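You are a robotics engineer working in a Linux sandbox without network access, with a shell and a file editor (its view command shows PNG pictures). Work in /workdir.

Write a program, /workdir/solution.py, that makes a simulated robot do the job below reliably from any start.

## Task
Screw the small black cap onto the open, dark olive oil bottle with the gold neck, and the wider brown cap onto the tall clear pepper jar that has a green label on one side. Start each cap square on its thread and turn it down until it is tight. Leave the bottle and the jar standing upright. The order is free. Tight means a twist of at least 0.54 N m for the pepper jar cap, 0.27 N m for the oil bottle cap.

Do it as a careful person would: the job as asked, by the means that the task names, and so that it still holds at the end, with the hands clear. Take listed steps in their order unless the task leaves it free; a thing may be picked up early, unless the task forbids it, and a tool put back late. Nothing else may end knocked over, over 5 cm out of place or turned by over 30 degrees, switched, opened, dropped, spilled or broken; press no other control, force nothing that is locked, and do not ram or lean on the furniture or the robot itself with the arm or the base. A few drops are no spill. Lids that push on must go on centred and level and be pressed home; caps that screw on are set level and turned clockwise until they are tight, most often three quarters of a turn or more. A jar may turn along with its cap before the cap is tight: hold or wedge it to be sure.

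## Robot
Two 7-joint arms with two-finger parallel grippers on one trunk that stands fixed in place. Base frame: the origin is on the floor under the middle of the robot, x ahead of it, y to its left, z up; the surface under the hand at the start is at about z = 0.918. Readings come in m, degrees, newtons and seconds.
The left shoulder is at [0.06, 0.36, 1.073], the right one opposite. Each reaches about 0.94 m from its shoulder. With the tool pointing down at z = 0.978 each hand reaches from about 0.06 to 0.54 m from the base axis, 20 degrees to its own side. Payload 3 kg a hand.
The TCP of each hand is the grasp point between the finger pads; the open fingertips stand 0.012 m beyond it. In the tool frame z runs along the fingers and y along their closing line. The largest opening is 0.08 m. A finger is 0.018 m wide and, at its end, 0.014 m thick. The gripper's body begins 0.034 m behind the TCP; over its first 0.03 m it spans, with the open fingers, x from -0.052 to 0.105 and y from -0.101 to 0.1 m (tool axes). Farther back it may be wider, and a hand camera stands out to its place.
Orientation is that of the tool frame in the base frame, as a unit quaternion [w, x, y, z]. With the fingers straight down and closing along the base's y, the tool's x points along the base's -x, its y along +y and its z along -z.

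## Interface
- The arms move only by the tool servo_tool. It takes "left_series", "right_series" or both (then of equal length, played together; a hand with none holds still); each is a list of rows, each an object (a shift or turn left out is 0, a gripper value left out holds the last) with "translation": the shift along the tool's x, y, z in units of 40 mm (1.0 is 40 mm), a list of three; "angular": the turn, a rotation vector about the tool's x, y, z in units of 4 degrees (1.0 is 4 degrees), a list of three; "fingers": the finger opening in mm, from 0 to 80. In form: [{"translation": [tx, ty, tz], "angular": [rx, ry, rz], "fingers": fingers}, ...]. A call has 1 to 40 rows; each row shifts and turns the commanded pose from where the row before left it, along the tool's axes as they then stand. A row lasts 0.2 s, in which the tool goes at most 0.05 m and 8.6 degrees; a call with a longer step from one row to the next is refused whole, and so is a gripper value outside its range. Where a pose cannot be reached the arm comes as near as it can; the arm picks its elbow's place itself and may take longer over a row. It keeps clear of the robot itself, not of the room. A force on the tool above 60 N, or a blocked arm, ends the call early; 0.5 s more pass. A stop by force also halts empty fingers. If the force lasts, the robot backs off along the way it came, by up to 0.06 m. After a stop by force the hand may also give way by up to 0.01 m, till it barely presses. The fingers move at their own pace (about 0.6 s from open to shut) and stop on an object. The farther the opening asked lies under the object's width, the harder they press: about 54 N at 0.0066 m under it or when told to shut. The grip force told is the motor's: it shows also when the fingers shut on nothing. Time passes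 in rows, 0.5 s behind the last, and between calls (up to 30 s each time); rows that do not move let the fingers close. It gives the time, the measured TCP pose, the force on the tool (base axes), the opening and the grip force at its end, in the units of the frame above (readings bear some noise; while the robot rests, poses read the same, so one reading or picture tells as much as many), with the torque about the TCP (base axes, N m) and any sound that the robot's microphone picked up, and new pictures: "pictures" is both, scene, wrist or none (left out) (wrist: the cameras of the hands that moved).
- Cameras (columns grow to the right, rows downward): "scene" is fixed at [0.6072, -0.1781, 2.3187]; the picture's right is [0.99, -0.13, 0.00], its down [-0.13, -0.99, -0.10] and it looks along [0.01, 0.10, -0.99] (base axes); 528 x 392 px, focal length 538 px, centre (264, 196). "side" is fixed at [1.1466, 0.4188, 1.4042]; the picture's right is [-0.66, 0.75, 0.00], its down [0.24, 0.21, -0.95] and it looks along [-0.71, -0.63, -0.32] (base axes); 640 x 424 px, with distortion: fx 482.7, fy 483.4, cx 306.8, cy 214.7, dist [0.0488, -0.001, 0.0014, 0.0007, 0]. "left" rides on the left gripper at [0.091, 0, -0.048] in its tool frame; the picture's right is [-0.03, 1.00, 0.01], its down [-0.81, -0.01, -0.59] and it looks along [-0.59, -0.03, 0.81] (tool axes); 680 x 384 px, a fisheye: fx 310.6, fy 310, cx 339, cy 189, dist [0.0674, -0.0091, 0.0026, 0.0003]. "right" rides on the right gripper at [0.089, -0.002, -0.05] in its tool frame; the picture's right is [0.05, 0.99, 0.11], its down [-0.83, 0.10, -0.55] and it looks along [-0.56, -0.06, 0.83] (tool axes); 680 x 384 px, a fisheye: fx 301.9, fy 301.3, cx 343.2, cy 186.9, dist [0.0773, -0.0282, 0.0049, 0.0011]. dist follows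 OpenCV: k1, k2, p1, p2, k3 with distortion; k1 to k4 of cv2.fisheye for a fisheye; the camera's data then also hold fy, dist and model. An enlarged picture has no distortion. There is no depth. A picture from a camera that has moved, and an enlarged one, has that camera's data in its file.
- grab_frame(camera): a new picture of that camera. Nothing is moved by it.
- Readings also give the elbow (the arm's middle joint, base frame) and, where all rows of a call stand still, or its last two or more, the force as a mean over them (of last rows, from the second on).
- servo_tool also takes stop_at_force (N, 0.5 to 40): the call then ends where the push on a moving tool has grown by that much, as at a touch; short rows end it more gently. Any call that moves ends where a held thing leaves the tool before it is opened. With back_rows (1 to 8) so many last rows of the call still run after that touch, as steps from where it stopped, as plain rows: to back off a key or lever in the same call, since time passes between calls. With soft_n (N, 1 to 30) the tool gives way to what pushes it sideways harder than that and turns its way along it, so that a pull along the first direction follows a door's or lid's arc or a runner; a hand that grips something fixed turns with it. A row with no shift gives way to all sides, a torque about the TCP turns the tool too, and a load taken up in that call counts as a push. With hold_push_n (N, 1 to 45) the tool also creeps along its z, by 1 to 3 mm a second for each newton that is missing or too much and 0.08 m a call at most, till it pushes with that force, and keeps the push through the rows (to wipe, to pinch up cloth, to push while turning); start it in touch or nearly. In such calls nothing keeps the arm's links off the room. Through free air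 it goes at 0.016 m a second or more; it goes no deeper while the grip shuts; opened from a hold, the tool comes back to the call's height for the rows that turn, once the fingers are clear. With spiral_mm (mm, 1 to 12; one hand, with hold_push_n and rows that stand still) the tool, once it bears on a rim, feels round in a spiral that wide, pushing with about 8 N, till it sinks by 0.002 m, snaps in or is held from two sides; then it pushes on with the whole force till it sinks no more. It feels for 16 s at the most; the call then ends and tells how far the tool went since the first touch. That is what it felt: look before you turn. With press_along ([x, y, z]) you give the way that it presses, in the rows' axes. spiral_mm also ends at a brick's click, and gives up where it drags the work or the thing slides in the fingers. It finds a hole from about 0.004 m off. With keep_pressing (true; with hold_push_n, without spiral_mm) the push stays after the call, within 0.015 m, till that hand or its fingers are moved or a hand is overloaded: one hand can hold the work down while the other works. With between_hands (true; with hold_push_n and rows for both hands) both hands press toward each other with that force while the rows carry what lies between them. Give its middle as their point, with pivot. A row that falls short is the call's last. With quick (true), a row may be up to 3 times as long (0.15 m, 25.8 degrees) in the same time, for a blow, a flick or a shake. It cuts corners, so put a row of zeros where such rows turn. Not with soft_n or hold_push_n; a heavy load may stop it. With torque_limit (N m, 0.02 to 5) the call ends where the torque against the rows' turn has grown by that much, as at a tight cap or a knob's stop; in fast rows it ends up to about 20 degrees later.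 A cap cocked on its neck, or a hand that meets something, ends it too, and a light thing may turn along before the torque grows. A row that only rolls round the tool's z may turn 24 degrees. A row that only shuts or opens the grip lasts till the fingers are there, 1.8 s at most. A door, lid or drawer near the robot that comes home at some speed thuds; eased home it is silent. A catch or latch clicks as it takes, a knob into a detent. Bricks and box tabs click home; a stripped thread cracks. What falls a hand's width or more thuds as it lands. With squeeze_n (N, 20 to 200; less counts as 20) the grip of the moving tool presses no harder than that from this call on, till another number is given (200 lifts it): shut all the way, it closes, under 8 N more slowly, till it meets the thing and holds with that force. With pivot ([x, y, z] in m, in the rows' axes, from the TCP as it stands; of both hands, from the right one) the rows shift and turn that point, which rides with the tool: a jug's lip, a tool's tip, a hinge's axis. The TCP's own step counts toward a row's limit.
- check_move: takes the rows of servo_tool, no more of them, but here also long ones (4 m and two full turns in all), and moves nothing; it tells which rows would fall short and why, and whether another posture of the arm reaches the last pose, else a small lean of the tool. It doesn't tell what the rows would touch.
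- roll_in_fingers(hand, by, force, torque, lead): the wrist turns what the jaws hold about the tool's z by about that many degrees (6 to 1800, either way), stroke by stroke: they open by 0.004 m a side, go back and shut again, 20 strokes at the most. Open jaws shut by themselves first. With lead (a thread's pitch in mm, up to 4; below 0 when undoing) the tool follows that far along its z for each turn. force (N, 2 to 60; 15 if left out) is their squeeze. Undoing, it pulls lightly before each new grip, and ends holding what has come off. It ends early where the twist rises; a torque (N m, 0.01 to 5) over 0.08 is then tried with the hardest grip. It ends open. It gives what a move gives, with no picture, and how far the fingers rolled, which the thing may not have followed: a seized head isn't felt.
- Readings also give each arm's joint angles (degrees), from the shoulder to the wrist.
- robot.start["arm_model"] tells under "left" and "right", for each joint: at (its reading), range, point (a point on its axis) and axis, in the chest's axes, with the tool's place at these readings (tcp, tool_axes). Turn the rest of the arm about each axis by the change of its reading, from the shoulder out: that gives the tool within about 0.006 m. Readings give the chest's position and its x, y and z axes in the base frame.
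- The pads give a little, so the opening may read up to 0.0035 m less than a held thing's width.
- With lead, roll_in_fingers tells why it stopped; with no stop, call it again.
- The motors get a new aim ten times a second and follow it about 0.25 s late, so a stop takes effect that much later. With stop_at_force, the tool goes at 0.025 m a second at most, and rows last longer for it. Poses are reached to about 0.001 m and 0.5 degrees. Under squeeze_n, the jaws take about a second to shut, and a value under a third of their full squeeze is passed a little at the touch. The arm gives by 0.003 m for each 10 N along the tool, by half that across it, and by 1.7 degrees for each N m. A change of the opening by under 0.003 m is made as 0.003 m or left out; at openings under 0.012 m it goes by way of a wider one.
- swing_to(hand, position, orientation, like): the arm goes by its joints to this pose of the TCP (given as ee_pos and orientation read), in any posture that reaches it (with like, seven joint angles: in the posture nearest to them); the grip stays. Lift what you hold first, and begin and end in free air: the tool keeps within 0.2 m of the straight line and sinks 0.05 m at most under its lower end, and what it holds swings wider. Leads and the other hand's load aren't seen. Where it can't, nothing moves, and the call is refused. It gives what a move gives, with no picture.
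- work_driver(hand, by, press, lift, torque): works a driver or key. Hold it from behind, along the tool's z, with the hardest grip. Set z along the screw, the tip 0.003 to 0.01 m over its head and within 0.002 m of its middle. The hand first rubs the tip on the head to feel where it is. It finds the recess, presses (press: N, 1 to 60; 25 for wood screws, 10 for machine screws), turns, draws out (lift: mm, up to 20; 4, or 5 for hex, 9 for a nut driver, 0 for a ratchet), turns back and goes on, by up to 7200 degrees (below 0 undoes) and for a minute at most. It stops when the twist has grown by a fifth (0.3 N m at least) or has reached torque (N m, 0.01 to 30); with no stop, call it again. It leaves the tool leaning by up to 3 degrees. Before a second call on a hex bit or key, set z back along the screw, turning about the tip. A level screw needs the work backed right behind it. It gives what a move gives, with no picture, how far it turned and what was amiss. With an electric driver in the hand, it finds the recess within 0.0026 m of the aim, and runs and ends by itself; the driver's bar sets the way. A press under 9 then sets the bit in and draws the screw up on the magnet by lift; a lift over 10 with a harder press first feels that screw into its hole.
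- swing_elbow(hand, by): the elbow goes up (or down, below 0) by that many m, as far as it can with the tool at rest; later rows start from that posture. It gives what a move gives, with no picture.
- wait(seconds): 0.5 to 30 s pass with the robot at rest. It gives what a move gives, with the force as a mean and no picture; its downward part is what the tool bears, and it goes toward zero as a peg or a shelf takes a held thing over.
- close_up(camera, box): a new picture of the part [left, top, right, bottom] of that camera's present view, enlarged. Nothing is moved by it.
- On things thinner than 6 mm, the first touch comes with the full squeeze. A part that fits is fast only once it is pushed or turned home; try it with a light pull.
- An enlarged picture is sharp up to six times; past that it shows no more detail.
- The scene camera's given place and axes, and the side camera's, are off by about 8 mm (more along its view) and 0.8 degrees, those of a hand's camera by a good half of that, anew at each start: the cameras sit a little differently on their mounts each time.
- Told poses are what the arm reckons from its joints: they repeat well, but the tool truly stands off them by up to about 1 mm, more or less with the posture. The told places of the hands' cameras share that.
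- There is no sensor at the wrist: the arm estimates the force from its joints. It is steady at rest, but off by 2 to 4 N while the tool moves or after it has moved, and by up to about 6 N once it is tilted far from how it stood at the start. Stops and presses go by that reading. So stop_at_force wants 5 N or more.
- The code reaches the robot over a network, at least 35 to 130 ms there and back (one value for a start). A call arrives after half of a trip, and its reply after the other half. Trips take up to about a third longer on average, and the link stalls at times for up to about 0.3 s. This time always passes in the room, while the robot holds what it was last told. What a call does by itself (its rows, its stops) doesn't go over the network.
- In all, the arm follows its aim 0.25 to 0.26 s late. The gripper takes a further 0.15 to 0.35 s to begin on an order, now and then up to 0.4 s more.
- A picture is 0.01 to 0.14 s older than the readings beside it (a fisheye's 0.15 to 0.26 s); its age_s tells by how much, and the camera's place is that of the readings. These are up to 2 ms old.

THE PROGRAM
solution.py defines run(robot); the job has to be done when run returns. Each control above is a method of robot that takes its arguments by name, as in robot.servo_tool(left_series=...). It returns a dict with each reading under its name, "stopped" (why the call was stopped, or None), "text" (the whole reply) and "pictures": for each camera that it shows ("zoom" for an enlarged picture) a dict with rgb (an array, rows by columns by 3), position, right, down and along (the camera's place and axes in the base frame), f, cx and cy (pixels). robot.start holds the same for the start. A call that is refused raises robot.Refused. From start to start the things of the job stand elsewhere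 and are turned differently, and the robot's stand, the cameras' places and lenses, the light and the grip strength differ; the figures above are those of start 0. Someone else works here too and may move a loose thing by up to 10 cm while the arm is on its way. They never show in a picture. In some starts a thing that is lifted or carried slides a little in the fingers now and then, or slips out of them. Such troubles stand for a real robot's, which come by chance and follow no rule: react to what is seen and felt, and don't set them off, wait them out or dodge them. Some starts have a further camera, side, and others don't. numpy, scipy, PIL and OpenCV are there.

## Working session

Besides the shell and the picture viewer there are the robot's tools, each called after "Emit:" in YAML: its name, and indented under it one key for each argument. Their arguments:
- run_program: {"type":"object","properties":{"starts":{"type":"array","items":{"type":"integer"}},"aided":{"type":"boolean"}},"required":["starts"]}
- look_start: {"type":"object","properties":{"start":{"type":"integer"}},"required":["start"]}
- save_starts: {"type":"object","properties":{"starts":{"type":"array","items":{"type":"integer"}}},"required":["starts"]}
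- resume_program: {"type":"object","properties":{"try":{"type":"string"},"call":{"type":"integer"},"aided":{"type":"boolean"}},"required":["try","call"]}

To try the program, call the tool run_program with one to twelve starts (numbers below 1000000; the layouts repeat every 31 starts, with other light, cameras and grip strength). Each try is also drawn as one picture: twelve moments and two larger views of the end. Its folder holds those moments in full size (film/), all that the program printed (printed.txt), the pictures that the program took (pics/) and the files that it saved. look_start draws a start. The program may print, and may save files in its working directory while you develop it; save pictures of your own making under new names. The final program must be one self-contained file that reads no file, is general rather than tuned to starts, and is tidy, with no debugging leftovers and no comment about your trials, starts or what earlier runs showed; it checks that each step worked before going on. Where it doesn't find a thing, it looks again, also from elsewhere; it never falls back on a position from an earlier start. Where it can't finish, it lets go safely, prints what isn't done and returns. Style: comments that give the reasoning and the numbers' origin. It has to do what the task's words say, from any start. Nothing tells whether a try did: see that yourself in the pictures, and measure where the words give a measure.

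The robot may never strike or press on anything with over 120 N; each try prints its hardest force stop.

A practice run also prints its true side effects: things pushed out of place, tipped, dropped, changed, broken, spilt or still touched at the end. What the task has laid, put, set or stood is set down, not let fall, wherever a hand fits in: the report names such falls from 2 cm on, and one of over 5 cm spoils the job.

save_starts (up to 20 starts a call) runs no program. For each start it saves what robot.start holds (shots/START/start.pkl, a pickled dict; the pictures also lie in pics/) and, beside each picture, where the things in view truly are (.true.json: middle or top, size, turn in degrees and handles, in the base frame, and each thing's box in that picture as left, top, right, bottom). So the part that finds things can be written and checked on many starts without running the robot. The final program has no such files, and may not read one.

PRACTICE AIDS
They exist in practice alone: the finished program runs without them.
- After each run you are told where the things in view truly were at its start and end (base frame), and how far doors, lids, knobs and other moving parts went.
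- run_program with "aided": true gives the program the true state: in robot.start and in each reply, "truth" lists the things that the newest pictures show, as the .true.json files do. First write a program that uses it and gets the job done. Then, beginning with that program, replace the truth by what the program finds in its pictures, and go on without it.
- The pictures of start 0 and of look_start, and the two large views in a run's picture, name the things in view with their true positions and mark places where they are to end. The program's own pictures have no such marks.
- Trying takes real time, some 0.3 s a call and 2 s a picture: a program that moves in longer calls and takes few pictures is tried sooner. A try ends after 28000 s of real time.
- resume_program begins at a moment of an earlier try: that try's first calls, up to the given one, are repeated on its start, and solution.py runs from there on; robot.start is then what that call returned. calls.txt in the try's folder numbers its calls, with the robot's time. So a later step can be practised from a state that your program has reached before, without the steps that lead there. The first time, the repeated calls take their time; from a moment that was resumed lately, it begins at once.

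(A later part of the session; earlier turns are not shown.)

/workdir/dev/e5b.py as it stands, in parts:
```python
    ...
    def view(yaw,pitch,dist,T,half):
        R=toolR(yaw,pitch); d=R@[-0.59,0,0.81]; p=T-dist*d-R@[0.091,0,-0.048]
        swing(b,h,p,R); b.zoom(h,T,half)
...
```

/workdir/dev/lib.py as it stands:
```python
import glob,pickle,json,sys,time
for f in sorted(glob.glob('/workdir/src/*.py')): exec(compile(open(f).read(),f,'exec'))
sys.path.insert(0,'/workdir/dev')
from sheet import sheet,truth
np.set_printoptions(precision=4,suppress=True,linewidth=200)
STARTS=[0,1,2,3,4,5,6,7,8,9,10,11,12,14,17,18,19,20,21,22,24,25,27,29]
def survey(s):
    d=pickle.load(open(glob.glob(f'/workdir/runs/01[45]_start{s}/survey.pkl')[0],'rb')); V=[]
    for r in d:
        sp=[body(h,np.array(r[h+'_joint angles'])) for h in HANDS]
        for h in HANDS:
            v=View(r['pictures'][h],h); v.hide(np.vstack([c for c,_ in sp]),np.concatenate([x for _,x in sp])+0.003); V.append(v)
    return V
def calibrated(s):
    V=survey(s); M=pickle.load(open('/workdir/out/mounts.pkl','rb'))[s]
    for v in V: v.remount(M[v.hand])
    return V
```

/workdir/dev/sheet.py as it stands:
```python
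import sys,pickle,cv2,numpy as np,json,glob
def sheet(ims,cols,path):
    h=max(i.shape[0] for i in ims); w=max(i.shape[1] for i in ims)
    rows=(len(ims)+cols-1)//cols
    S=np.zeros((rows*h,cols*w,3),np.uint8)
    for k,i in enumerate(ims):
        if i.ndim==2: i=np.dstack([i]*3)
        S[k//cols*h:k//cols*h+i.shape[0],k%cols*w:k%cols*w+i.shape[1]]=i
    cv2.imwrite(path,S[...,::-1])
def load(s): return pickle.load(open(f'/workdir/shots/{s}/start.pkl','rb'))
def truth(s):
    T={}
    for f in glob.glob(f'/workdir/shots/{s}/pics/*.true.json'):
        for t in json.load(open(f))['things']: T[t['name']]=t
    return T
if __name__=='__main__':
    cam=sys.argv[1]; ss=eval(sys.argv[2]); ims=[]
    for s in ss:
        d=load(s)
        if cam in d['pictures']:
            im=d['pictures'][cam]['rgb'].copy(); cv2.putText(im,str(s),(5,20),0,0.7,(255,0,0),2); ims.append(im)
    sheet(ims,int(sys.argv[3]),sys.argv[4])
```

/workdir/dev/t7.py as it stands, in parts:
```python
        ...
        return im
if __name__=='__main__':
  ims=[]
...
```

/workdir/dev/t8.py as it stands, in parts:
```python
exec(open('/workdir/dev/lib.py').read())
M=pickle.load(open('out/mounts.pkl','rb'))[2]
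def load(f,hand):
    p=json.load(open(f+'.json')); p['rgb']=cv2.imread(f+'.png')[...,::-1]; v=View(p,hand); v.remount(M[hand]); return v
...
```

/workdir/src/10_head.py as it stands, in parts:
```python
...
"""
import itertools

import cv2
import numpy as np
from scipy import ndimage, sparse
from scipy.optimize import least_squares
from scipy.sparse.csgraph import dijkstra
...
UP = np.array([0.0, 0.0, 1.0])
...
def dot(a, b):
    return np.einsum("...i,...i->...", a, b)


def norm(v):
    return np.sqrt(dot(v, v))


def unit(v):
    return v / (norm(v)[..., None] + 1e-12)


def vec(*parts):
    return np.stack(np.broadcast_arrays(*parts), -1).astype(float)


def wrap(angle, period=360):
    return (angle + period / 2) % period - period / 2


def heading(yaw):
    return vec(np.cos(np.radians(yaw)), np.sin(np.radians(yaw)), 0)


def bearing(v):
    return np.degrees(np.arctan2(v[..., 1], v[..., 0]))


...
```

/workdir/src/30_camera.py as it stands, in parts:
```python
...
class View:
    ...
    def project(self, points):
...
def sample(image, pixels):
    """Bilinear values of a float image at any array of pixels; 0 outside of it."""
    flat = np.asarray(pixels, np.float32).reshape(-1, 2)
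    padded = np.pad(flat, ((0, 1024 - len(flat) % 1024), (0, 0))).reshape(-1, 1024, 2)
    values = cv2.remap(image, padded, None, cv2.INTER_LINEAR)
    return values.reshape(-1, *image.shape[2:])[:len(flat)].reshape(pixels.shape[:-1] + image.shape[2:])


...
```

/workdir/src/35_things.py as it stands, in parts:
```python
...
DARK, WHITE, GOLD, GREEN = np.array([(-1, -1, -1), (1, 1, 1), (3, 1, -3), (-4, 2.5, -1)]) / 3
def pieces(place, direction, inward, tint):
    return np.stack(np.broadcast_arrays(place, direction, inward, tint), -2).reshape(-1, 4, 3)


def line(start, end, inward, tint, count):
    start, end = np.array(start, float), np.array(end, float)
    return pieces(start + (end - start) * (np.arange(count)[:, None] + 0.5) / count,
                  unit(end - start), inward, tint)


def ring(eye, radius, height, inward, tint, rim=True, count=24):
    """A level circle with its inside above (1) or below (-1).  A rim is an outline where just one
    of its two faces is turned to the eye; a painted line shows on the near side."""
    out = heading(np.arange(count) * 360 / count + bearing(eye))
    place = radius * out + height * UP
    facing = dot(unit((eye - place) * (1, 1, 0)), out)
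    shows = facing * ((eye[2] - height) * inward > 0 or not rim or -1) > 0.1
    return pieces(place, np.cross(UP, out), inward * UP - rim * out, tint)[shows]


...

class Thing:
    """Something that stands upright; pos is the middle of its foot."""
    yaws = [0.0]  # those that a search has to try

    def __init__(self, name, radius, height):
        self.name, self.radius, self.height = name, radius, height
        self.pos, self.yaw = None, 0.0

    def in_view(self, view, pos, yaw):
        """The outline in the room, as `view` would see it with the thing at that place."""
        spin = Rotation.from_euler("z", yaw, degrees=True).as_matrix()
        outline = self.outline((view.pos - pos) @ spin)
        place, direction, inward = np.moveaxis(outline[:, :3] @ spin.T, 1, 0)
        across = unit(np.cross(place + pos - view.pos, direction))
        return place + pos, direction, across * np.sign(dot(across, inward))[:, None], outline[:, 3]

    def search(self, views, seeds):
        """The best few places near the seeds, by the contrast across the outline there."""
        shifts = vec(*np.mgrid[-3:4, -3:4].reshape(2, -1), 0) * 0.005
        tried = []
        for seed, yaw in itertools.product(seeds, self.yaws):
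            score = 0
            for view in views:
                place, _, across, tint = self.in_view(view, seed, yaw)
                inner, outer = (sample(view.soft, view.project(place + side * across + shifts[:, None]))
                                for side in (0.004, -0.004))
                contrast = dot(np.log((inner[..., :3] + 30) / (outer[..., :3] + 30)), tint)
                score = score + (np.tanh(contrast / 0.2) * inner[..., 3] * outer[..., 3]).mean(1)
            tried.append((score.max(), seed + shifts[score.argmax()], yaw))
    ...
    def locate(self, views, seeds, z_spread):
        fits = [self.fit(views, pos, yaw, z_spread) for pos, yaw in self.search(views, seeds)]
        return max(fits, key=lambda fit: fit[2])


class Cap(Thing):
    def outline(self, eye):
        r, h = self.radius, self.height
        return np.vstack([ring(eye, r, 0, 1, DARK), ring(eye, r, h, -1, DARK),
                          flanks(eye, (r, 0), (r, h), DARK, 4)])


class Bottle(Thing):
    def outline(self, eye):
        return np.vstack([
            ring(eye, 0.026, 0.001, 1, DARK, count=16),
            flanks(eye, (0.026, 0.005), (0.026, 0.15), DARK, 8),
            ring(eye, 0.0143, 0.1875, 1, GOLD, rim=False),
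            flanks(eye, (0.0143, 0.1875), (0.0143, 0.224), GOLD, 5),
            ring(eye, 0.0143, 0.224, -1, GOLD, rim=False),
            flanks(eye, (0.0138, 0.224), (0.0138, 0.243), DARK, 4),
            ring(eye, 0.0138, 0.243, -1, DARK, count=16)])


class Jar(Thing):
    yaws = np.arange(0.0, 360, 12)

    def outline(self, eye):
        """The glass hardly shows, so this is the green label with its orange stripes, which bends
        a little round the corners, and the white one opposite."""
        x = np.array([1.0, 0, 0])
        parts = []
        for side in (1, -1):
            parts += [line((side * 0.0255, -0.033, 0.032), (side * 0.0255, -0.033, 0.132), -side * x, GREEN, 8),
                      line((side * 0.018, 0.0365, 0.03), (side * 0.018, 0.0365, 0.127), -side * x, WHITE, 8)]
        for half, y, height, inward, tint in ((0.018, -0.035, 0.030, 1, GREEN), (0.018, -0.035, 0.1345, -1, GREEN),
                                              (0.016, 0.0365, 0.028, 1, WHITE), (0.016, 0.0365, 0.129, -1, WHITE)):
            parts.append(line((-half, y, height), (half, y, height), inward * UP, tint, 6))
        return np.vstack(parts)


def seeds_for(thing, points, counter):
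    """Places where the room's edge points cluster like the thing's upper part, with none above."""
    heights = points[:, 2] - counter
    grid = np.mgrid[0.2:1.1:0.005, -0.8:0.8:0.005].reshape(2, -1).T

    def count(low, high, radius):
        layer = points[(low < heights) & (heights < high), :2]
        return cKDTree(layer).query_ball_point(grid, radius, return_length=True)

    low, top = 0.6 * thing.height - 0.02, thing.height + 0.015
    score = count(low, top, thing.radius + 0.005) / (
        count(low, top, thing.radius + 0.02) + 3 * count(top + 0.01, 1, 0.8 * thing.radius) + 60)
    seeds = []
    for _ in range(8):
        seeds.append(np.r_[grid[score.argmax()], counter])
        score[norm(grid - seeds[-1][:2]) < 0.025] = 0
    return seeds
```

View /workdir/out/a.png

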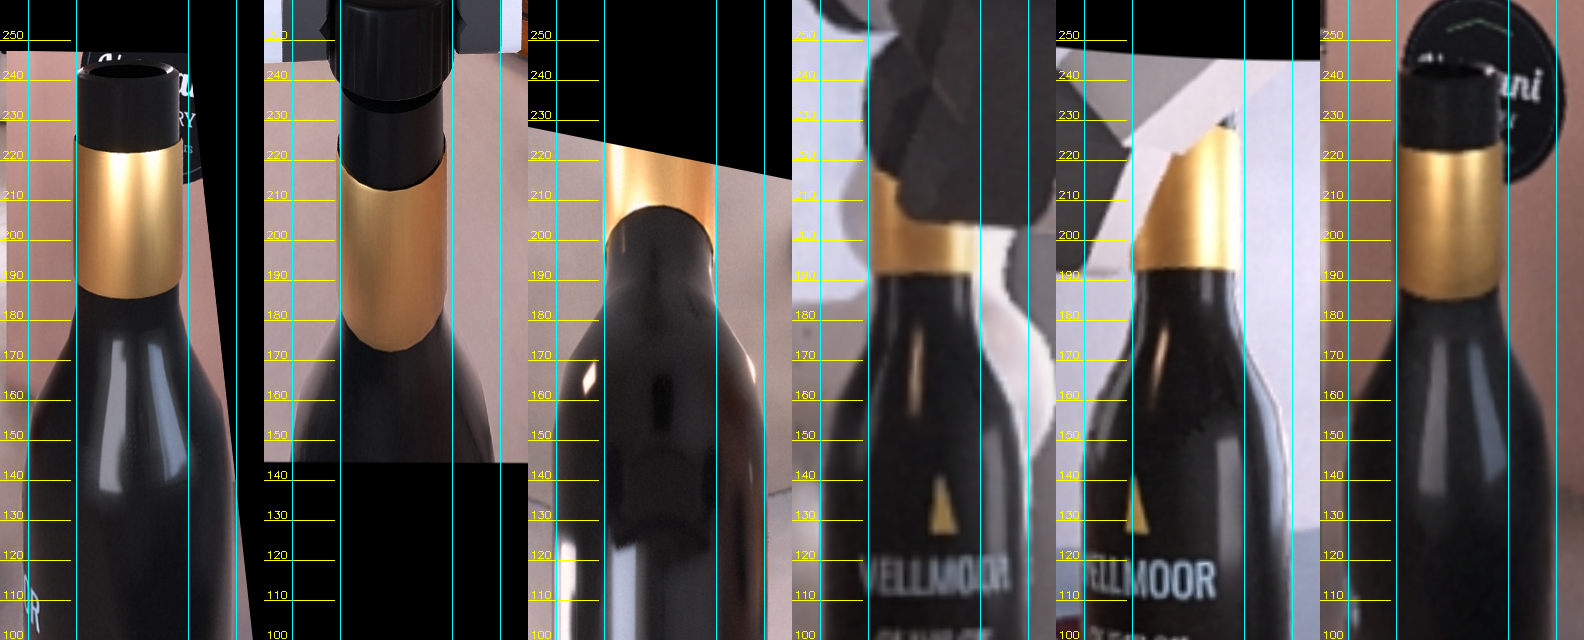

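```bash
cd /workdir && python - <<'E'
s=open('/workdir/src/35_things.py').read()
s=s.replace("0.0143","0.0133").replace("0.1875","0.191").replace("0.224)","0.2255)").replace("0.224,","0.2255,").replace("0.0138","0.0128").replace("(0.026, 0.15), DARK","(0.026, 0.14), DARK")
s=s.replace('''    yaws = [0.0]  # those that a search has to try

    def __init__(self, name, radius, height):
        self.name, self.radius, self.height = name, radius, height
        self.pos, self.yaw = None, 0.0
''','''    yaws = [0.0]  # those that a search has to try

    def __init__(self, name, *solids):
        """Each solid is a prism from the foot up: half its x, half its y, corner radius, top."""
        self.name, self.solids = name, solids
        x, y, corner, _ = solids[0]
        self.radius, self.height = np.hypot(x - corner, y - corner) + corner, solids[-1][3]
        self.pos, self.yaw = None, 0.0

    def distance(self, points):
        to = points - self.pos
        along, across = abs(to @ heading(self.yaw)), abs(to @ heading(self.yaw + 90))
        gaps = []
        for x, y, corner, top in self.solids:
            side = np.hypot(np.maximum(along - x + corner, 0), np.maximum(across - y + corner, 0)) - corner
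            end = abs(to[..., 2] - top / 2) - top / 2
            gaps.append(np.hypot(np.maximum(side, 0), np.maximum(end, 0)))
        return np.min(gaps, 0)
''')
s=s.replace('''class Cap(Thing):
''','''class Cap(Thing):
    def __init__(self, name, radius, height):
        super().__init__(name, (radius, radius, radius, height))
        self.opening = min(2 * radius + 0.024, 0.08)  # of the fingers, to come and go

''')
s=s.replace('''class Bottle(Thing):
''','''class Vessel(Thing):
    """seat is the height of the cap's lower edge once it sits on the thread, twist what the task
    calls tight (N m).  A grip is (height, how far the TCP stays short of the axis, width)."""
    home = None  # the place and yaw that it has to end at
    capped = tight = False

    def put(self, pos, yaw):
        self.pos, self.yaw = pos, yaw
        if self.capped:
            self.cap.pos = pos + self.seat * UP

    @contextmanager
    def imagined(self, pos, yaw):
        """For planning: as if it stood there, with its cap on."""
        truly = self.pos, self.yaw, self.capped, self.cap.pos
        self.capped = True
        self.put(pos, yaw)
        try:
            yield
        finally:
            self.pos, self.yaw, self.capped, self.cap.pos = truly


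class Bottle(Vessel):
    seat, twist, square = 0.2305, 0.27, False
    body_grips = [(height, 0.003, 0.052) for height in (0.11, 0.135)]

    def __init__(self):
        super().__init__("oil bottle", (0.026, 0.026, 0.026, 0.16), (0.02, 0.02, 0.02, 0.178),
                         (0.0133, 0.0133, 0.0133, 0.243))
        self.cap = Cap("black cap", 0.0152, 0.019)

    def neck_grips(self):
        return [(0.208, 0, 0.0266), (0.24, 0, 0.0304) if self.capped else (0.234, 0, 0.026)]

''')
s=s.replace('''class Jar(Thing):
    yaws = np.arange(0.0, 360, 12)
''','''class Jar(Vessel):
    seat, twist, square = 0.179, 0.54, True
    body_grips = [(height, short, 0.068) for height in (0.105, 0.13) for short in (0.009, 0.015)]
    yaws = np.arange(0.0, 360, 12)

    def __init__(self):
        super().__init__("pepper jar", (0.032, 0.036, 0.012, 0.162), (0.022, 0.025, 0.012, 0.197))
        self.cap = Cap("brown cap", 0.03075, 0.024)

    def neck_grips(self):
        return [(0.192, 0, 0.0615) if self.capped else (0.187, 0, 0.045)]
''')
open('/workdir/src/35_things.py','w').write(s)
s=open('/workdir/src/10_head.py').read()
s=s.replace("import itertools\n","import itertools\nfrom contextlib import contextmanager\n")
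open('/workdir/src/10_head.py','w').write(s)
E
cat >> src/40_room.py <<'E'
class Room:
    """What stands on the counter, as a map of heights, and where the counter is bare."""
    CELL = 0.01
    CELLS = vec(*np.mgrid[0:130, -100:100], 0) * CELL  # all that the arms can reach

    def __init__(self, views, points, counter, things):
        self.counter, self.things = counter, things
        self.cells = self.CELLS + counter * UP
        points = points[np.min([thing.distance(points) for thing in things], 0) > 0.02]
        points = points[(points[:, 2] > counter - 0.03) & (abs(points[:, :2] - (0.72, 0)) < (0.56, 0.98)).all(1)]
        tops = np.full(self.cells.shape[:2], -1.0)
        np.maximum.at(tops, self.cell(points), points[:, 2] - counter)
        self.heights = np.where(tops > 0.02, tops, 0)  # lower points are the counter's own edges
        levels = np.arange(62) * self.CELL
        self.gaps = ndimage.distance_transform_edt((levels > self.heights[..., None] + self.CELL / 2)
                                                   | (self.heights == 0)[..., None], self.CELL)
        # Bare counter has the colour that lies round the things, and no edge parts it from them.
        shown = np.array([sample(view.soft, view.project(self.cells)) for view in views])
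        shown = np.ma.masked_where(np.repeat(shown[..., 3:] < 0.99, 3, -1), np.log(shown[..., :3] + 10))
        colour = np.ma.median(shown, 0).filled(0)
        beside = np.min([norm((self.cells - thing.pos)[..., :2]) for thing in things], 0) < 0.1
        change = colour - np.median(colour[beside], 0)
        plain = (abs(change.mean(-1)) < 0.3) & (np.ptp(change, axis=-1) < 0.14)
        patches, _ = ndimage.label(plain & (ndimage.distance_transform_edt(tops < -0.5) > 1.5))
        bare = np.isin(patches, patches[beside & (patches > 0)])
        self.bare = ndimage.distance_transform_edt(bare, self.CELL)  # how far it goes on all round

    def cell(self, points):
        return tuple(np.round((points - self.cells[0, 0])[..., :2].T / self.CELL).astype(int))

    def distance(self, points, but=()):
        """From the points to whatever stands on the counter."""
        gaps = ndimage.map_coordinates(self.gaps, np.moveaxis(points - self.cells[0, 0], -1, 0) / self.CELL,
                                       order=1, mode="nearest")
        return np.min([gaps] + [thing.distance(points) for thing in self.things if thing not in but], 0)

    def ways(self, vessel, lift):
        """The cost of carrying the vessel to each cell with its foot that high, and a function that
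        gives the way to a place.  Ways keep off what is higher, and more so off what the hand could
        strike."""
        heights = self.heights.copy()
        for thing in self.things:
            if thing is not vessel and not (thing is vessel.cap and vessel.capped):
                under = norm((self.cells - thing.pos)[..., :2]) < thing.radius
                heights[under] = np.maximum(heights[under], thing.height)
        gap = ndimage.distance_transform_edt(heights < lift - 0.008, self.CELL) - vessel.radius
        tall = ndimage.distance_transform_edt(heights < lift + 0.18, self.CELL)
        start = self.cell(vessel.pos)
        toll = 1 + (0.025 / np.maximum(gap, 0.004)) ** 2 + (0.1 / np.maximum(tall, 0.02)) ** 2
        toll = np.where(gap < min(0.006, gap[start] - 0.002), 1e6, toll).ravel()
        number = np.arange(toll.size).reshape(gap.shape)
        steps = [step for step in itertools.product((-1, 0, 1), repeat=2) if any(step)]
        source = np.tile(number[1:-1, 1:-1].ravel(), 8)
        target = np.concatenate([np.roll(number, step, (0, 1))[1:-1, 1:-1].ravel() for step in steps])
        length = np.repeat(norm(np.array(steps)) * self.CELL, len(source) // 8)
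        graph = sparse.csr_matrix((toll[target] * length, (source, target)), (toll.size,) * 2)
        cost, before = dijkstra(graph, indices=number[start], return_predecessors=True)

        def way(place):
            chain = [number[self.cell(place)]]
            while before[chain[-1]] >= 0:
                chain.append(before[chain[-1]])
            points = np.vstack([vessel.pos, self.cells.reshape(-1, 3)[chain[-2:0:-1]], place])
            middle = ndimage.gaussian_filter1d(points, 1.5, axis=0, mode="nearest")[2:-2:3]
            return np.vstack([vessel.pos, middle, place])

        return cost.reshape(gap.shape), way


E
cat > dev/t9.py <<'E'
exec(open('/workdir/dev/lib.py').read())
NAMES={'oil bottle':'olive oil bottle','pepper jar':'pepper jar','black cap':'oil bottle cap','brown cap':'pepper jar cap'}
for s in eval(sys.argv[1]):
    V=calibrated(s); P=np.load(f'out/pts{s}.npy'); T=truth(s); t=time.time()
    for r in pickle.load(open(glob.glob(f'/workdir/runs/01[45]_start{s}/survey.pkl')[0],'rb')):
        for x in r.get('truth',[]): T[x['name']]=x
    z0=T['olive oil bottle']['foot_top_z'][0]
    txt=f'{s:2d} '
    b,j=Bottle(),Jar(); things=[b,j,b.cap,j.cap]
    for th in things:
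        pos,yaw,share=th.locate(V,seeds_for(th,P,0.915),0.01); th.pos,th.yaw=pos,yaw; n=NAMES[th.name]
        if n in T:
            e=(pos-np.r_[T[n]['centre'][:2],z0])*1000; txt+='| %5.1f %5.1f %5.1f '%tuple(e)+('yaw %5.1f '%wrap(yaw-T[n]['yaw']) if isinstance(th,Jar) else '')
        else: txt+='| %5.3f %5.3f %5.1f '%(pos[0],pos[1],(pos[2]-z0)*1000)
        txt+='s%.2f '%share
    counter=np.mean([t.pos[2] for t in things])
    for th in things: th.pos[2]=counter
    room=Room(V,P,counter,things)
    print(txt,'%.1f'%(time.time()-t),flush=True)
    pickle.dump(room,open(f'out/room{s}.pkl','wb'))
E
cat > dev/t11.py <<'E'
exec(open('/workdir/dev/lib.py').read())
def roomim(room,k=3):
    im=cv2.applyColorMap(np.clip(room.heights/0.4*255,0,255).astype(np.uint8),cv2.COLORMAP_TURBO)[...,::-1].copy()
    im[room.heights==0]=120; im[room.bare>0]=200; im[room.bare>0.055]=255
    for t in room.things: im[t.distance(room.cells+0.01*UP)<=0]=(255,0,255)
    return cv2.resize(im[115:10:-1,175:25:-1],None,fx=k,fy=k,interpolation=cv2.INTER_NEAREST)
if __name__=='__main__':
    ims=[]
    for s in eval(sys.argv[1]):
        ims.append(roomim(pickle.load(open(f'out/room{s}.pkl','rb')),2)); cv2.putText(ims[-1],str(s),(5,200),0,0.7,(0,0,0),2)
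    sheet(ims,5,'out/a.png')
E
export OMP_NUM_THREADS=1 OPENBLAS_NUM_THREADS=1
python dev/t9.py "STARTS[:12]" > out/1.txt & python dev/t9.py "STARTS[12:]" > out/2.txt; wait; cat out/1.txt out/2.txt; python dev/t11.py STARTS
```

```text
 0 |  -0.5   1.1  -1.4 s0.87 |  -0.1   0.9  -0.5 yaw  -1.6 s0.49 |  -0.5   0.9  -2.4 s0.99 | 0.792 0.034  -2.3 s0.95  7.0
 1 |  -1.1  -0.5   1.5 s0.82 |  -0.3   0.6   4.0 yaw   2.1 s0.62 |  -0.2   0.1   0.5 s0.95 | 0.710 0.021   1.5 s0.80  7.0
 2 |  -0.1   0.5  -0.6 s0.83 |   0.4   0.8   0.0 yaw   0.6 s0.55 | 0.659 0.097  -2.1 s0.96 | 0.710 0.022  -2.1 s0.90  7.4
 3 |  -0.1   0.8  -1.1 s0.80 |   0.0   0.1   0.0 yaw   0.4 s0.63 |  -0.4  -0.1  -2.2 s0.92 | 0.605 -0.052  -2.5 s0.76  7.1
 4 |   0.0   0.6  -0.1 s0.94 |  -0.7  -4.9 -20.4 yaw  55.5 s0.39 | 0.824 -0.025  -2.4 s0.99 | 0.751 0.165  -2.6 s0.99  7.0
 5 |   0.5  -1.0  -1.2 s0.83 |  -2.6  -0.6   0.3 yaw   2.3 s0.52 | 0.714 0.081  -2.1 s0.98 | 0.703 -0.037  -1.8 s0.86  6.9
 6 |  -1.1   0.2  -0.5 s0.81 |  -1.0   0.1  -0.8 yaw  -0.2 s0.67 |  -1.2  -0.4  -2.1 s0.89 | 0.632 0.011  -2.1 s0.81  7.1
 7 |   0.0   1.6   1.8 s0.92 |   0.7   2.2   1.0 yaw   1.1 s0.58 | 0.761 0.046  -0.5 s0.99 | 0.705 0.176  -0.4 s0.99  6.7
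 8 |  -2.1   1.0   2.7 s0.92 |  -1.4   1.5   3.8 yaw   2.1 s0.56 | 0.718 0.156   0.3 s0.99 | 0.708 0.290   0.5 s0.99  7.0
 9 |  -0.9   0.6  -0.5 s0.83 |  -0.3  -0.1   0.3 yaw   0.5 s0.62 |  -0.9   0.2  -1.7 s0.88 |  -0.5   0.6  -1.7 s0.87  6.9
10 |   0.7  -0.4   1.4 s0.85 |   0.6  -0.2   1.0 yaw   0.9 s0.53 | 0.686 0.320  -0.2 s0.99 | 0.895 0.305  -0.3 s0.87  6.7
11 |   0.1   0.4   0.6 s0.84 |   1.1   0.3   3.0 yaw   1.4 s0.63 | 0.809 0.165   0.5 s0.93 | 0.826 0.090   0.3 s0.86  7.0
12 |  -0.5   1.1   2.5 s0.84 |  -0.1   1.2   2.5 yaw  -0.6 s0.70 | 0.739 -0.051   0.5 s0.99 | 0.713 0.049   0.4 s0.99  7.0
14 |  -1.7  -0.4   1.4 s0.93 |   0.4  -1.3   0.0 yaw   1.7 s0.68 | 0.731 -0.061  -0.1 s0.99 | 0.791 0.136  -0.2 s0.99  7.0
17 |   0.3   0.1   1.2 s0.90 |   0.2   0.4   0.9 yaw  -2.1 s0.55 | 0.777 0.234  -0.4 s0.99 | 0.845 0.153  -0.4 s0.99  6.9
18 |  -1.0  -1.2   0.7 s0.91 | -65.5   9.1  -6.4 yaw -178.3 s0.44 | 0.849 0.041  -0.4 s0.99 | 0.790 0.114  -0.6 s0.99  6.8
19 |  -0.8  -0.6  -0.1 s0.87 |  -0.6   0.2   0.5 yaw  -0.4 s0.60 |  -0.3  -0.3  -1.6 s0.88 | 0.688 -0.018  -1.6 s0.73  7.1
20 |  -0.0   0.8   0.9 s0.84 |   1.6  -0.1   1.7 yaw   1.2 s0.55 |  -0.0   0.7  -0.8 s0.93 | 0.717 0.021  -0.7 s0.84  7.0
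21 |  -0.1  -1.2   3.5 s0.91 |   0.6  -0.9   3.5 yaw  -1.7 s0.79 | 0.796 -0.022   1.6 s0.99 | 0.712 0.121   1.3 s0.97  7.2
22 |  -0.8   0.7   0.5 s0.92 |   0.2   1.3   1.4 yaw   2.2 s0.80 | 0.809 0.063  -1.9 s0.99 | 0.710 0.101  -1.9 s0.99  7.1
24 |  -1.6  -0.3  -0.1 s0.83 |  -1.6  -0.2  -0.1 yaw   1.3 s0.45 | 0.706 0.140  -1.3 s0.87 | 0.745 0.030  -0.7 s0.74  7.1
25 |  -1.0  -0.7   1.2 s0.88 |  -1.3  -0.5   2.4 yaw  -2.5 s0.53 | 0.773 -0.034   0.0 s0.99 | 0.725 0.162  -0.1 s0.99  7.2
27 |  -0.6   1.0   1.0 s0.84 |  -0.2   1.0   0.8 yaw  -0.9 s0.52 | 0.673 0.146  -0.4 s0.84 | 0.617 0.030  -0.7 s0.80  7.2
29 |   2.3   0.7   3.8 s0.78 |   2.2   0.8   3.2 yaw  -0.2 s0.61 | 0.608 0.084   1.6 s0.94 |   2.4   0.5   2.0 s0.82  7.1
```

View /workdir/out/a.png

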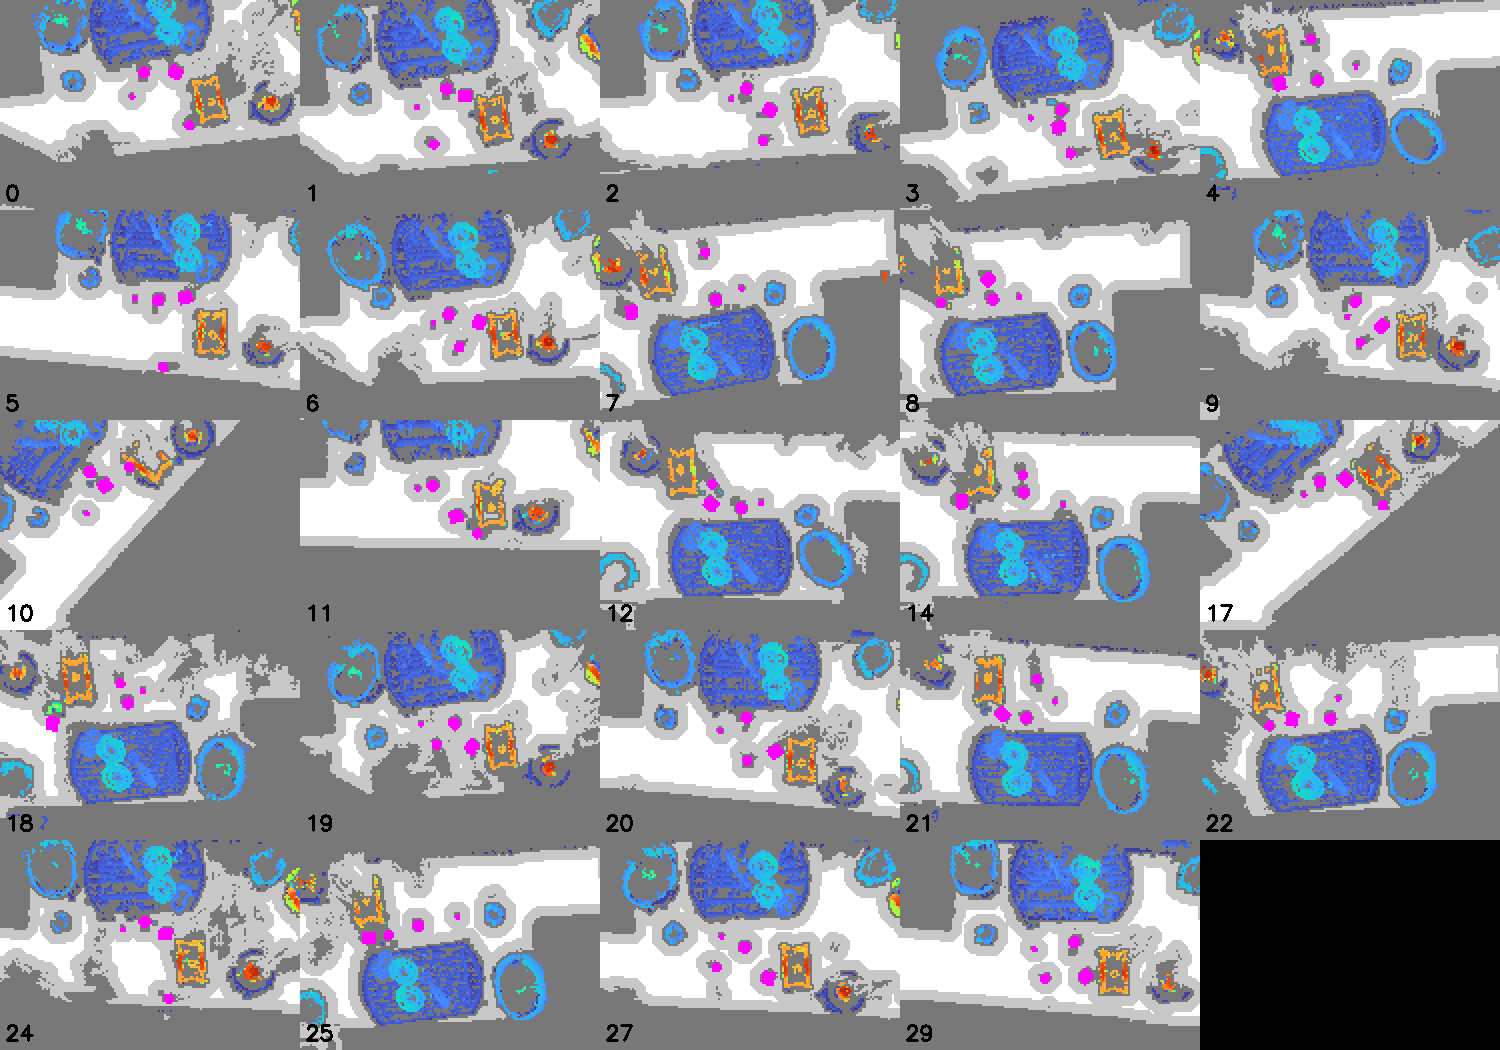

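```bash
cd /workdir && cat > dev/t12.py <<'E'
exec(open('/workdir/dev/lib.py').read())
def crop(v,c,half=0.11,n=260):
    a=unit(c-v.pos); r=unit(np.cross(a,UP)); u=np.cross(r,a)
    vv,uu=np.mgrid[half:-half:n*1j,-half:half:n*1j]
    im=sample(v.rgb.astype(np.float32),v.project(c+uu[...,None]*r+vv[...,None]*u)).astype(np.uint8).copy()
    def proj(P):
        d=P-v.pos; d=d*(norm(c-v.pos)/(d@a))[:,None]+v.pos-c
        return np.c_[(d@r+half),(half-d@u)]/(2*half)*(n-1)
    return im,proj
if __name__=='__main__':
  ims=[]
  for s in eval(sys.argv[1]):
    V=calibrated(s); T=truth(s)['pepper jar']; pos=np.r_[T['centre'][:2],T['foot_top_z'][0]]; j=Jar()
    for v in sorted(V,key=lambda v:norm(v.pos-pos))[:12:2]:
        im,proj=crop(v,pos+0.1*UP)
        for p in proj(j.in_view(v,pos,T['yaw'])[0]): cv2.circle(im,(int(p[0]),int(p[1])),0,(255,255,0),-1)
        ims.append(im)
  sheet(ims,6,'out/a.png')
E
python dev/t12.py "[4,18,24]"
```

```text
(no output)
```

View /workdir/out/a.png

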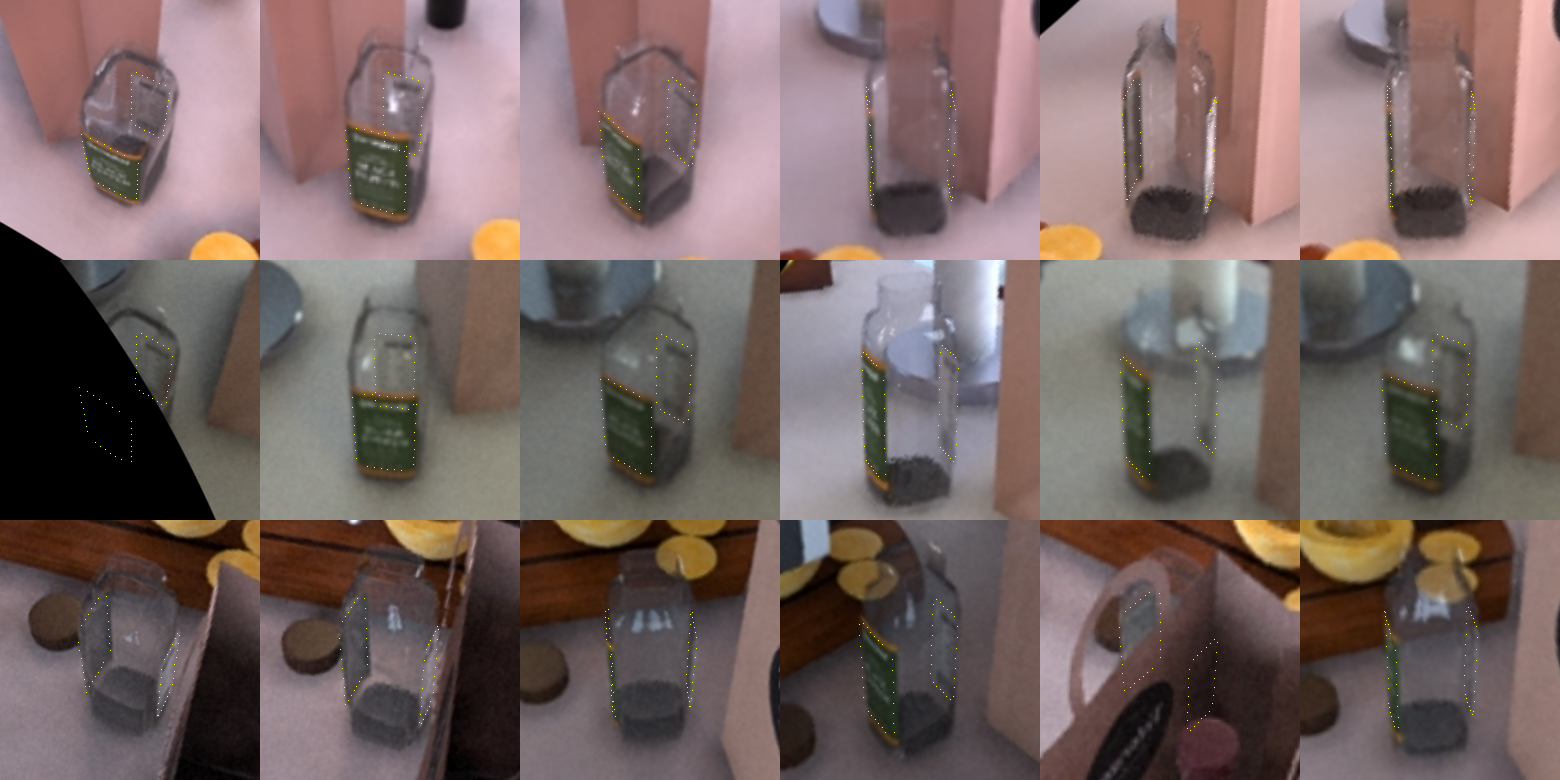

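```bash
cd /workdir && python - <<'E'
s=open('/workdir/src/35_things.py').read()
a=s.index('def ring('); b=s.index('class Thing:')
s=s[:a]+'''def section(x, y, corner, count):
    """Points evenly round a rounded rectangle (or circle), and the outward normals there."""
    out = heading(np.linspace(0.25, 360.25, 721))
    points = corner * out + np.sign(out) * (x - corner, y - corner, 0)
    run = np.r_[0, np.cumsum(norm(np.diff(points, axis=0)))]
    even = interp1d(run, np.c_[points, out], axis=0)(np.linspace(0, run[-1], count, endpoint=False))
    return even[:, :3], even[:, 3:]


def ring(eye, shape, height, inward, tint, rim=True):
    """A section with its inside above (1) or below (-1).  A rim is an outline where just one of
    its two faces is turned to the eye; a painted line shows on the near side."""
    points, out = shape
    facing = dot(unit((eye - points) * (1, 1, 0)), out)
    near_side = (eye[2] - height) * inward > 0 or not rim
    return pieces(points + height * UP, vec(-out[:, 1], out[:, 0], 0), inward * UP - rim * out,
                  tint)[facing > 0.1 if near_side else facing < -0.1]


def flanks(eye, shape, low, high, tint, count):
    """The two upright lines along which the eye grazes a prism."""
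    points, out = shape
    aside = wrap(bearing(eye - points) - bearing(eye))
    return np.vstack([line(points[i] + low * UP, points[i] + high * UP, -out[i], tint, count)
                      for i in (aside.argmin(), aside.argmax())])


'''+s[b:]
a=s.index('        r, h = self.radius, self.height'); b=s.index('class Vessel')
s=s[:a]+'''        return np.vstack([ring(eye, self.shape, 0, 1, DARK), ring(eye, self.shape, self.height, -1, DARK),
                          flanks(eye, self.shape, 0, self.height, DARK, 5)])


'''+s[b:]
s=s.replace('''        self.opening = min''','''        self.shape = section(radius, radius, radius, 36)
        self.opening = min''')
a=s.index('''        return np.vstack([
            ring(eye, 0.026'''); b=s.index('class Jar')
s=s[:a]+'''        """Black body and finish, and the gold band between them."""
        return np.vstack([
            ring(eye, self.body, 0.001, 1, DARK)[::2], flanks(eye, self.body, 0.005, 0.14, DARK, 8),
            ring(eye, self.band, 0.191, 1, GOLD, rim=False), ring(eye, self.band, 0.2255, -1, GOLD, rim=False),
            flanks(eye, self.band, 0.191, 0.2255, GOLD, 6),
            flanks(eye, self.finish, 0.2255, 0.243, DARK, 4), ring(eye, self.finish, 0.243, -1, DARK)[::2]])


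'''+s[b:]
s=s.replace('''    body_grips = [(height, 0.003, 0.052) for height in (0.11, 0.135)]
''','''    body_grips = [(height, 0.003, 0.052) for height in (0.11, 0.135)]
    body, band, finish = (section(r, r, r, 32) for r in (0.026, 0.0133, 0.0128))
''')
s=s.replace('''    yaws = np.arange(0.0, 360, 12)
''','''    body, corns = section(0.032, 0.036, 0.014, 48), section(0.029, 0.033, 0.013, 20)
    yaws = np.arange(0.0, 360, 12)
''')
a=s.index('''        """The glass hardly shows'''); b=s.index('def seeds_for')
s=s[:a]+'''        """The glass, which is a little darker than what is behind it; the peppercorns in it; the
        green label between its orange stripes; and the white label, which shows only in front."""
        parts = [flanks(eye, self.body, 0.02, 0.15, DARK, 8),
                 ring(eye, self.corns, 0.004, 1, DARK), ring(eye, self.corns, 0.026, -1, DARK)]
        labels = [(0.0255, -0.033, -0.035, 0.03, 0.1345, GREEN), (0.018, 0.0365, 0.0365, 0.028, 0.129, WHITE)]
        for x, y_side, y, low, high, tint in labels if eye[1] > 0.05 else labels[:1]:
            if abs(eye[1] - y) > 0.12 * norm(eye - 0.08 * UP):  # else it is seen edge on
                parts += [line((s * x, y_side, low), (s * x, y_side, high), (-s, 0, 0), tint, 7) for s in (1, -1)]
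                parts += [line((-0.016, y, z), (0.016, y, z), s * UP, tint, 5) for z, s in ((low, 1), (high, -1))]
        return np.vstack(parts)


'''+s[b:]
open('/workdir/src/35_things.py','w').write(s)
s=open('/workdir/src/10_head.py').read()
s=s.replace("from scipy.optimize","from scipy.interpolate import interp1d\nfrom scipy.optimize")
open('/workdir/src/10_head.py','w').write(s)
s=open('/workdir/src/40_room.py').read()
a=s.index("        colour = np.ma.median"); b=s.index("        plain = ")
s=s[:a]+'''        beside = np.min([norm(self.cells - thing.pos) for thing in things], 0) < 0.15
        beside &= ndimage.distance_transform_edt(self.heights == 0) > 3
        change = np.ma.median(shown - np.ma.median(shown[:, beside], 1)[:, None, None], 0).filled(9)
'''+s[b:]
s=s.replace("(abs(change.mean(-1)) < 0.3)","(abs(change.mean(-1)) < 0.4)")
open('/workdir/src/40_room.py','w').write(s)
E
export OMP_NUM_THREADS=1 OPENBLAS_NUM_THREADS=1
python dev/t9.py "STARTS[:12]" > out/1.txt & python dev/t9.py "STARTS[12:]" > out/2.txt; wait; cat out/1.txt out/2.txt | cut -d'|' -f1,3; tail -1 out/1.txt; python dev/t11.py STARTS
```

```text
 0 |   0.5   0.9  -1.5 yaw  -1.8 s0.51 
 1 |  -0.7   0.9   3.5 yaw   2.2 s0.53 
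 2 |   0.7   0.7  -0.5 yaw   0.5 s0.59 
 3 |  -0.8   0.1  -0.1 yaw  -1.1 s0.56 
 4 |  -0.5  -0.4  -1.6 yaw   1.9 s0.63 
 5 |  -2.1  -0.6  -0.1 yaw   3.3 s0.47 
 6 |  -0.3  -0.6  -2.1 yaw  -0.4 s0.51 
 7 |   0.8   2.7   0.7 yaw   1.9 s0.73 
 8 |  -1.2   1.7   3.2 yaw   1.6 s0.65 
 9 |  -0.5  -0.5   0.0 yaw   0.1 s0.54 
10 |   0.5  -0.1   1.0 yaw   0.7 s0.62 
11 |   1.2   0.3   2.3 yaw   1.6 s0.61 
12 |   0.1   0.9   2.8 yaw  -1.0 s0.66 
14 |   1.0  -0.2  -0.4 yaw   2.8 s0.68 
17 |  -0.1   0.5   0.8 yaw  -2.3 s0.71 
18 |  -0.2  -0.0  -1.0 yaw   2.2 s0.72 
19 |   0.3  -0.9  -1.9 yaw  -1.1 s0.51 
20 |   1.2  -0.2   1.8 yaw   0.7 s0.51 
21 |   0.7  -0.9   3.4 yaw  -1.6 s0.66 
22 |   0.1   1.2   1.1 yaw   2.0 s0.67 
24 |  -2.3  -0.5  -1.4 yaw  -0.5 s0.39 
25 |  -0.0  -0.0   2.0 yaw  -3.5 s0.60 
27 |   0.6   0.6  -2.7 yaw  -1.1 s0.49 
29 |   3.0  -0.9   0.5 yaw  -1.6 s0.49 
11 |  -0.0   0.2   0.8 s0.84 |   1.2   0.3   2.3 yaw   1.6 s0.61 | 0.809 0.165   0.5 s0.93 | 0.826 0.090   0.3 s0.87  7.5
```

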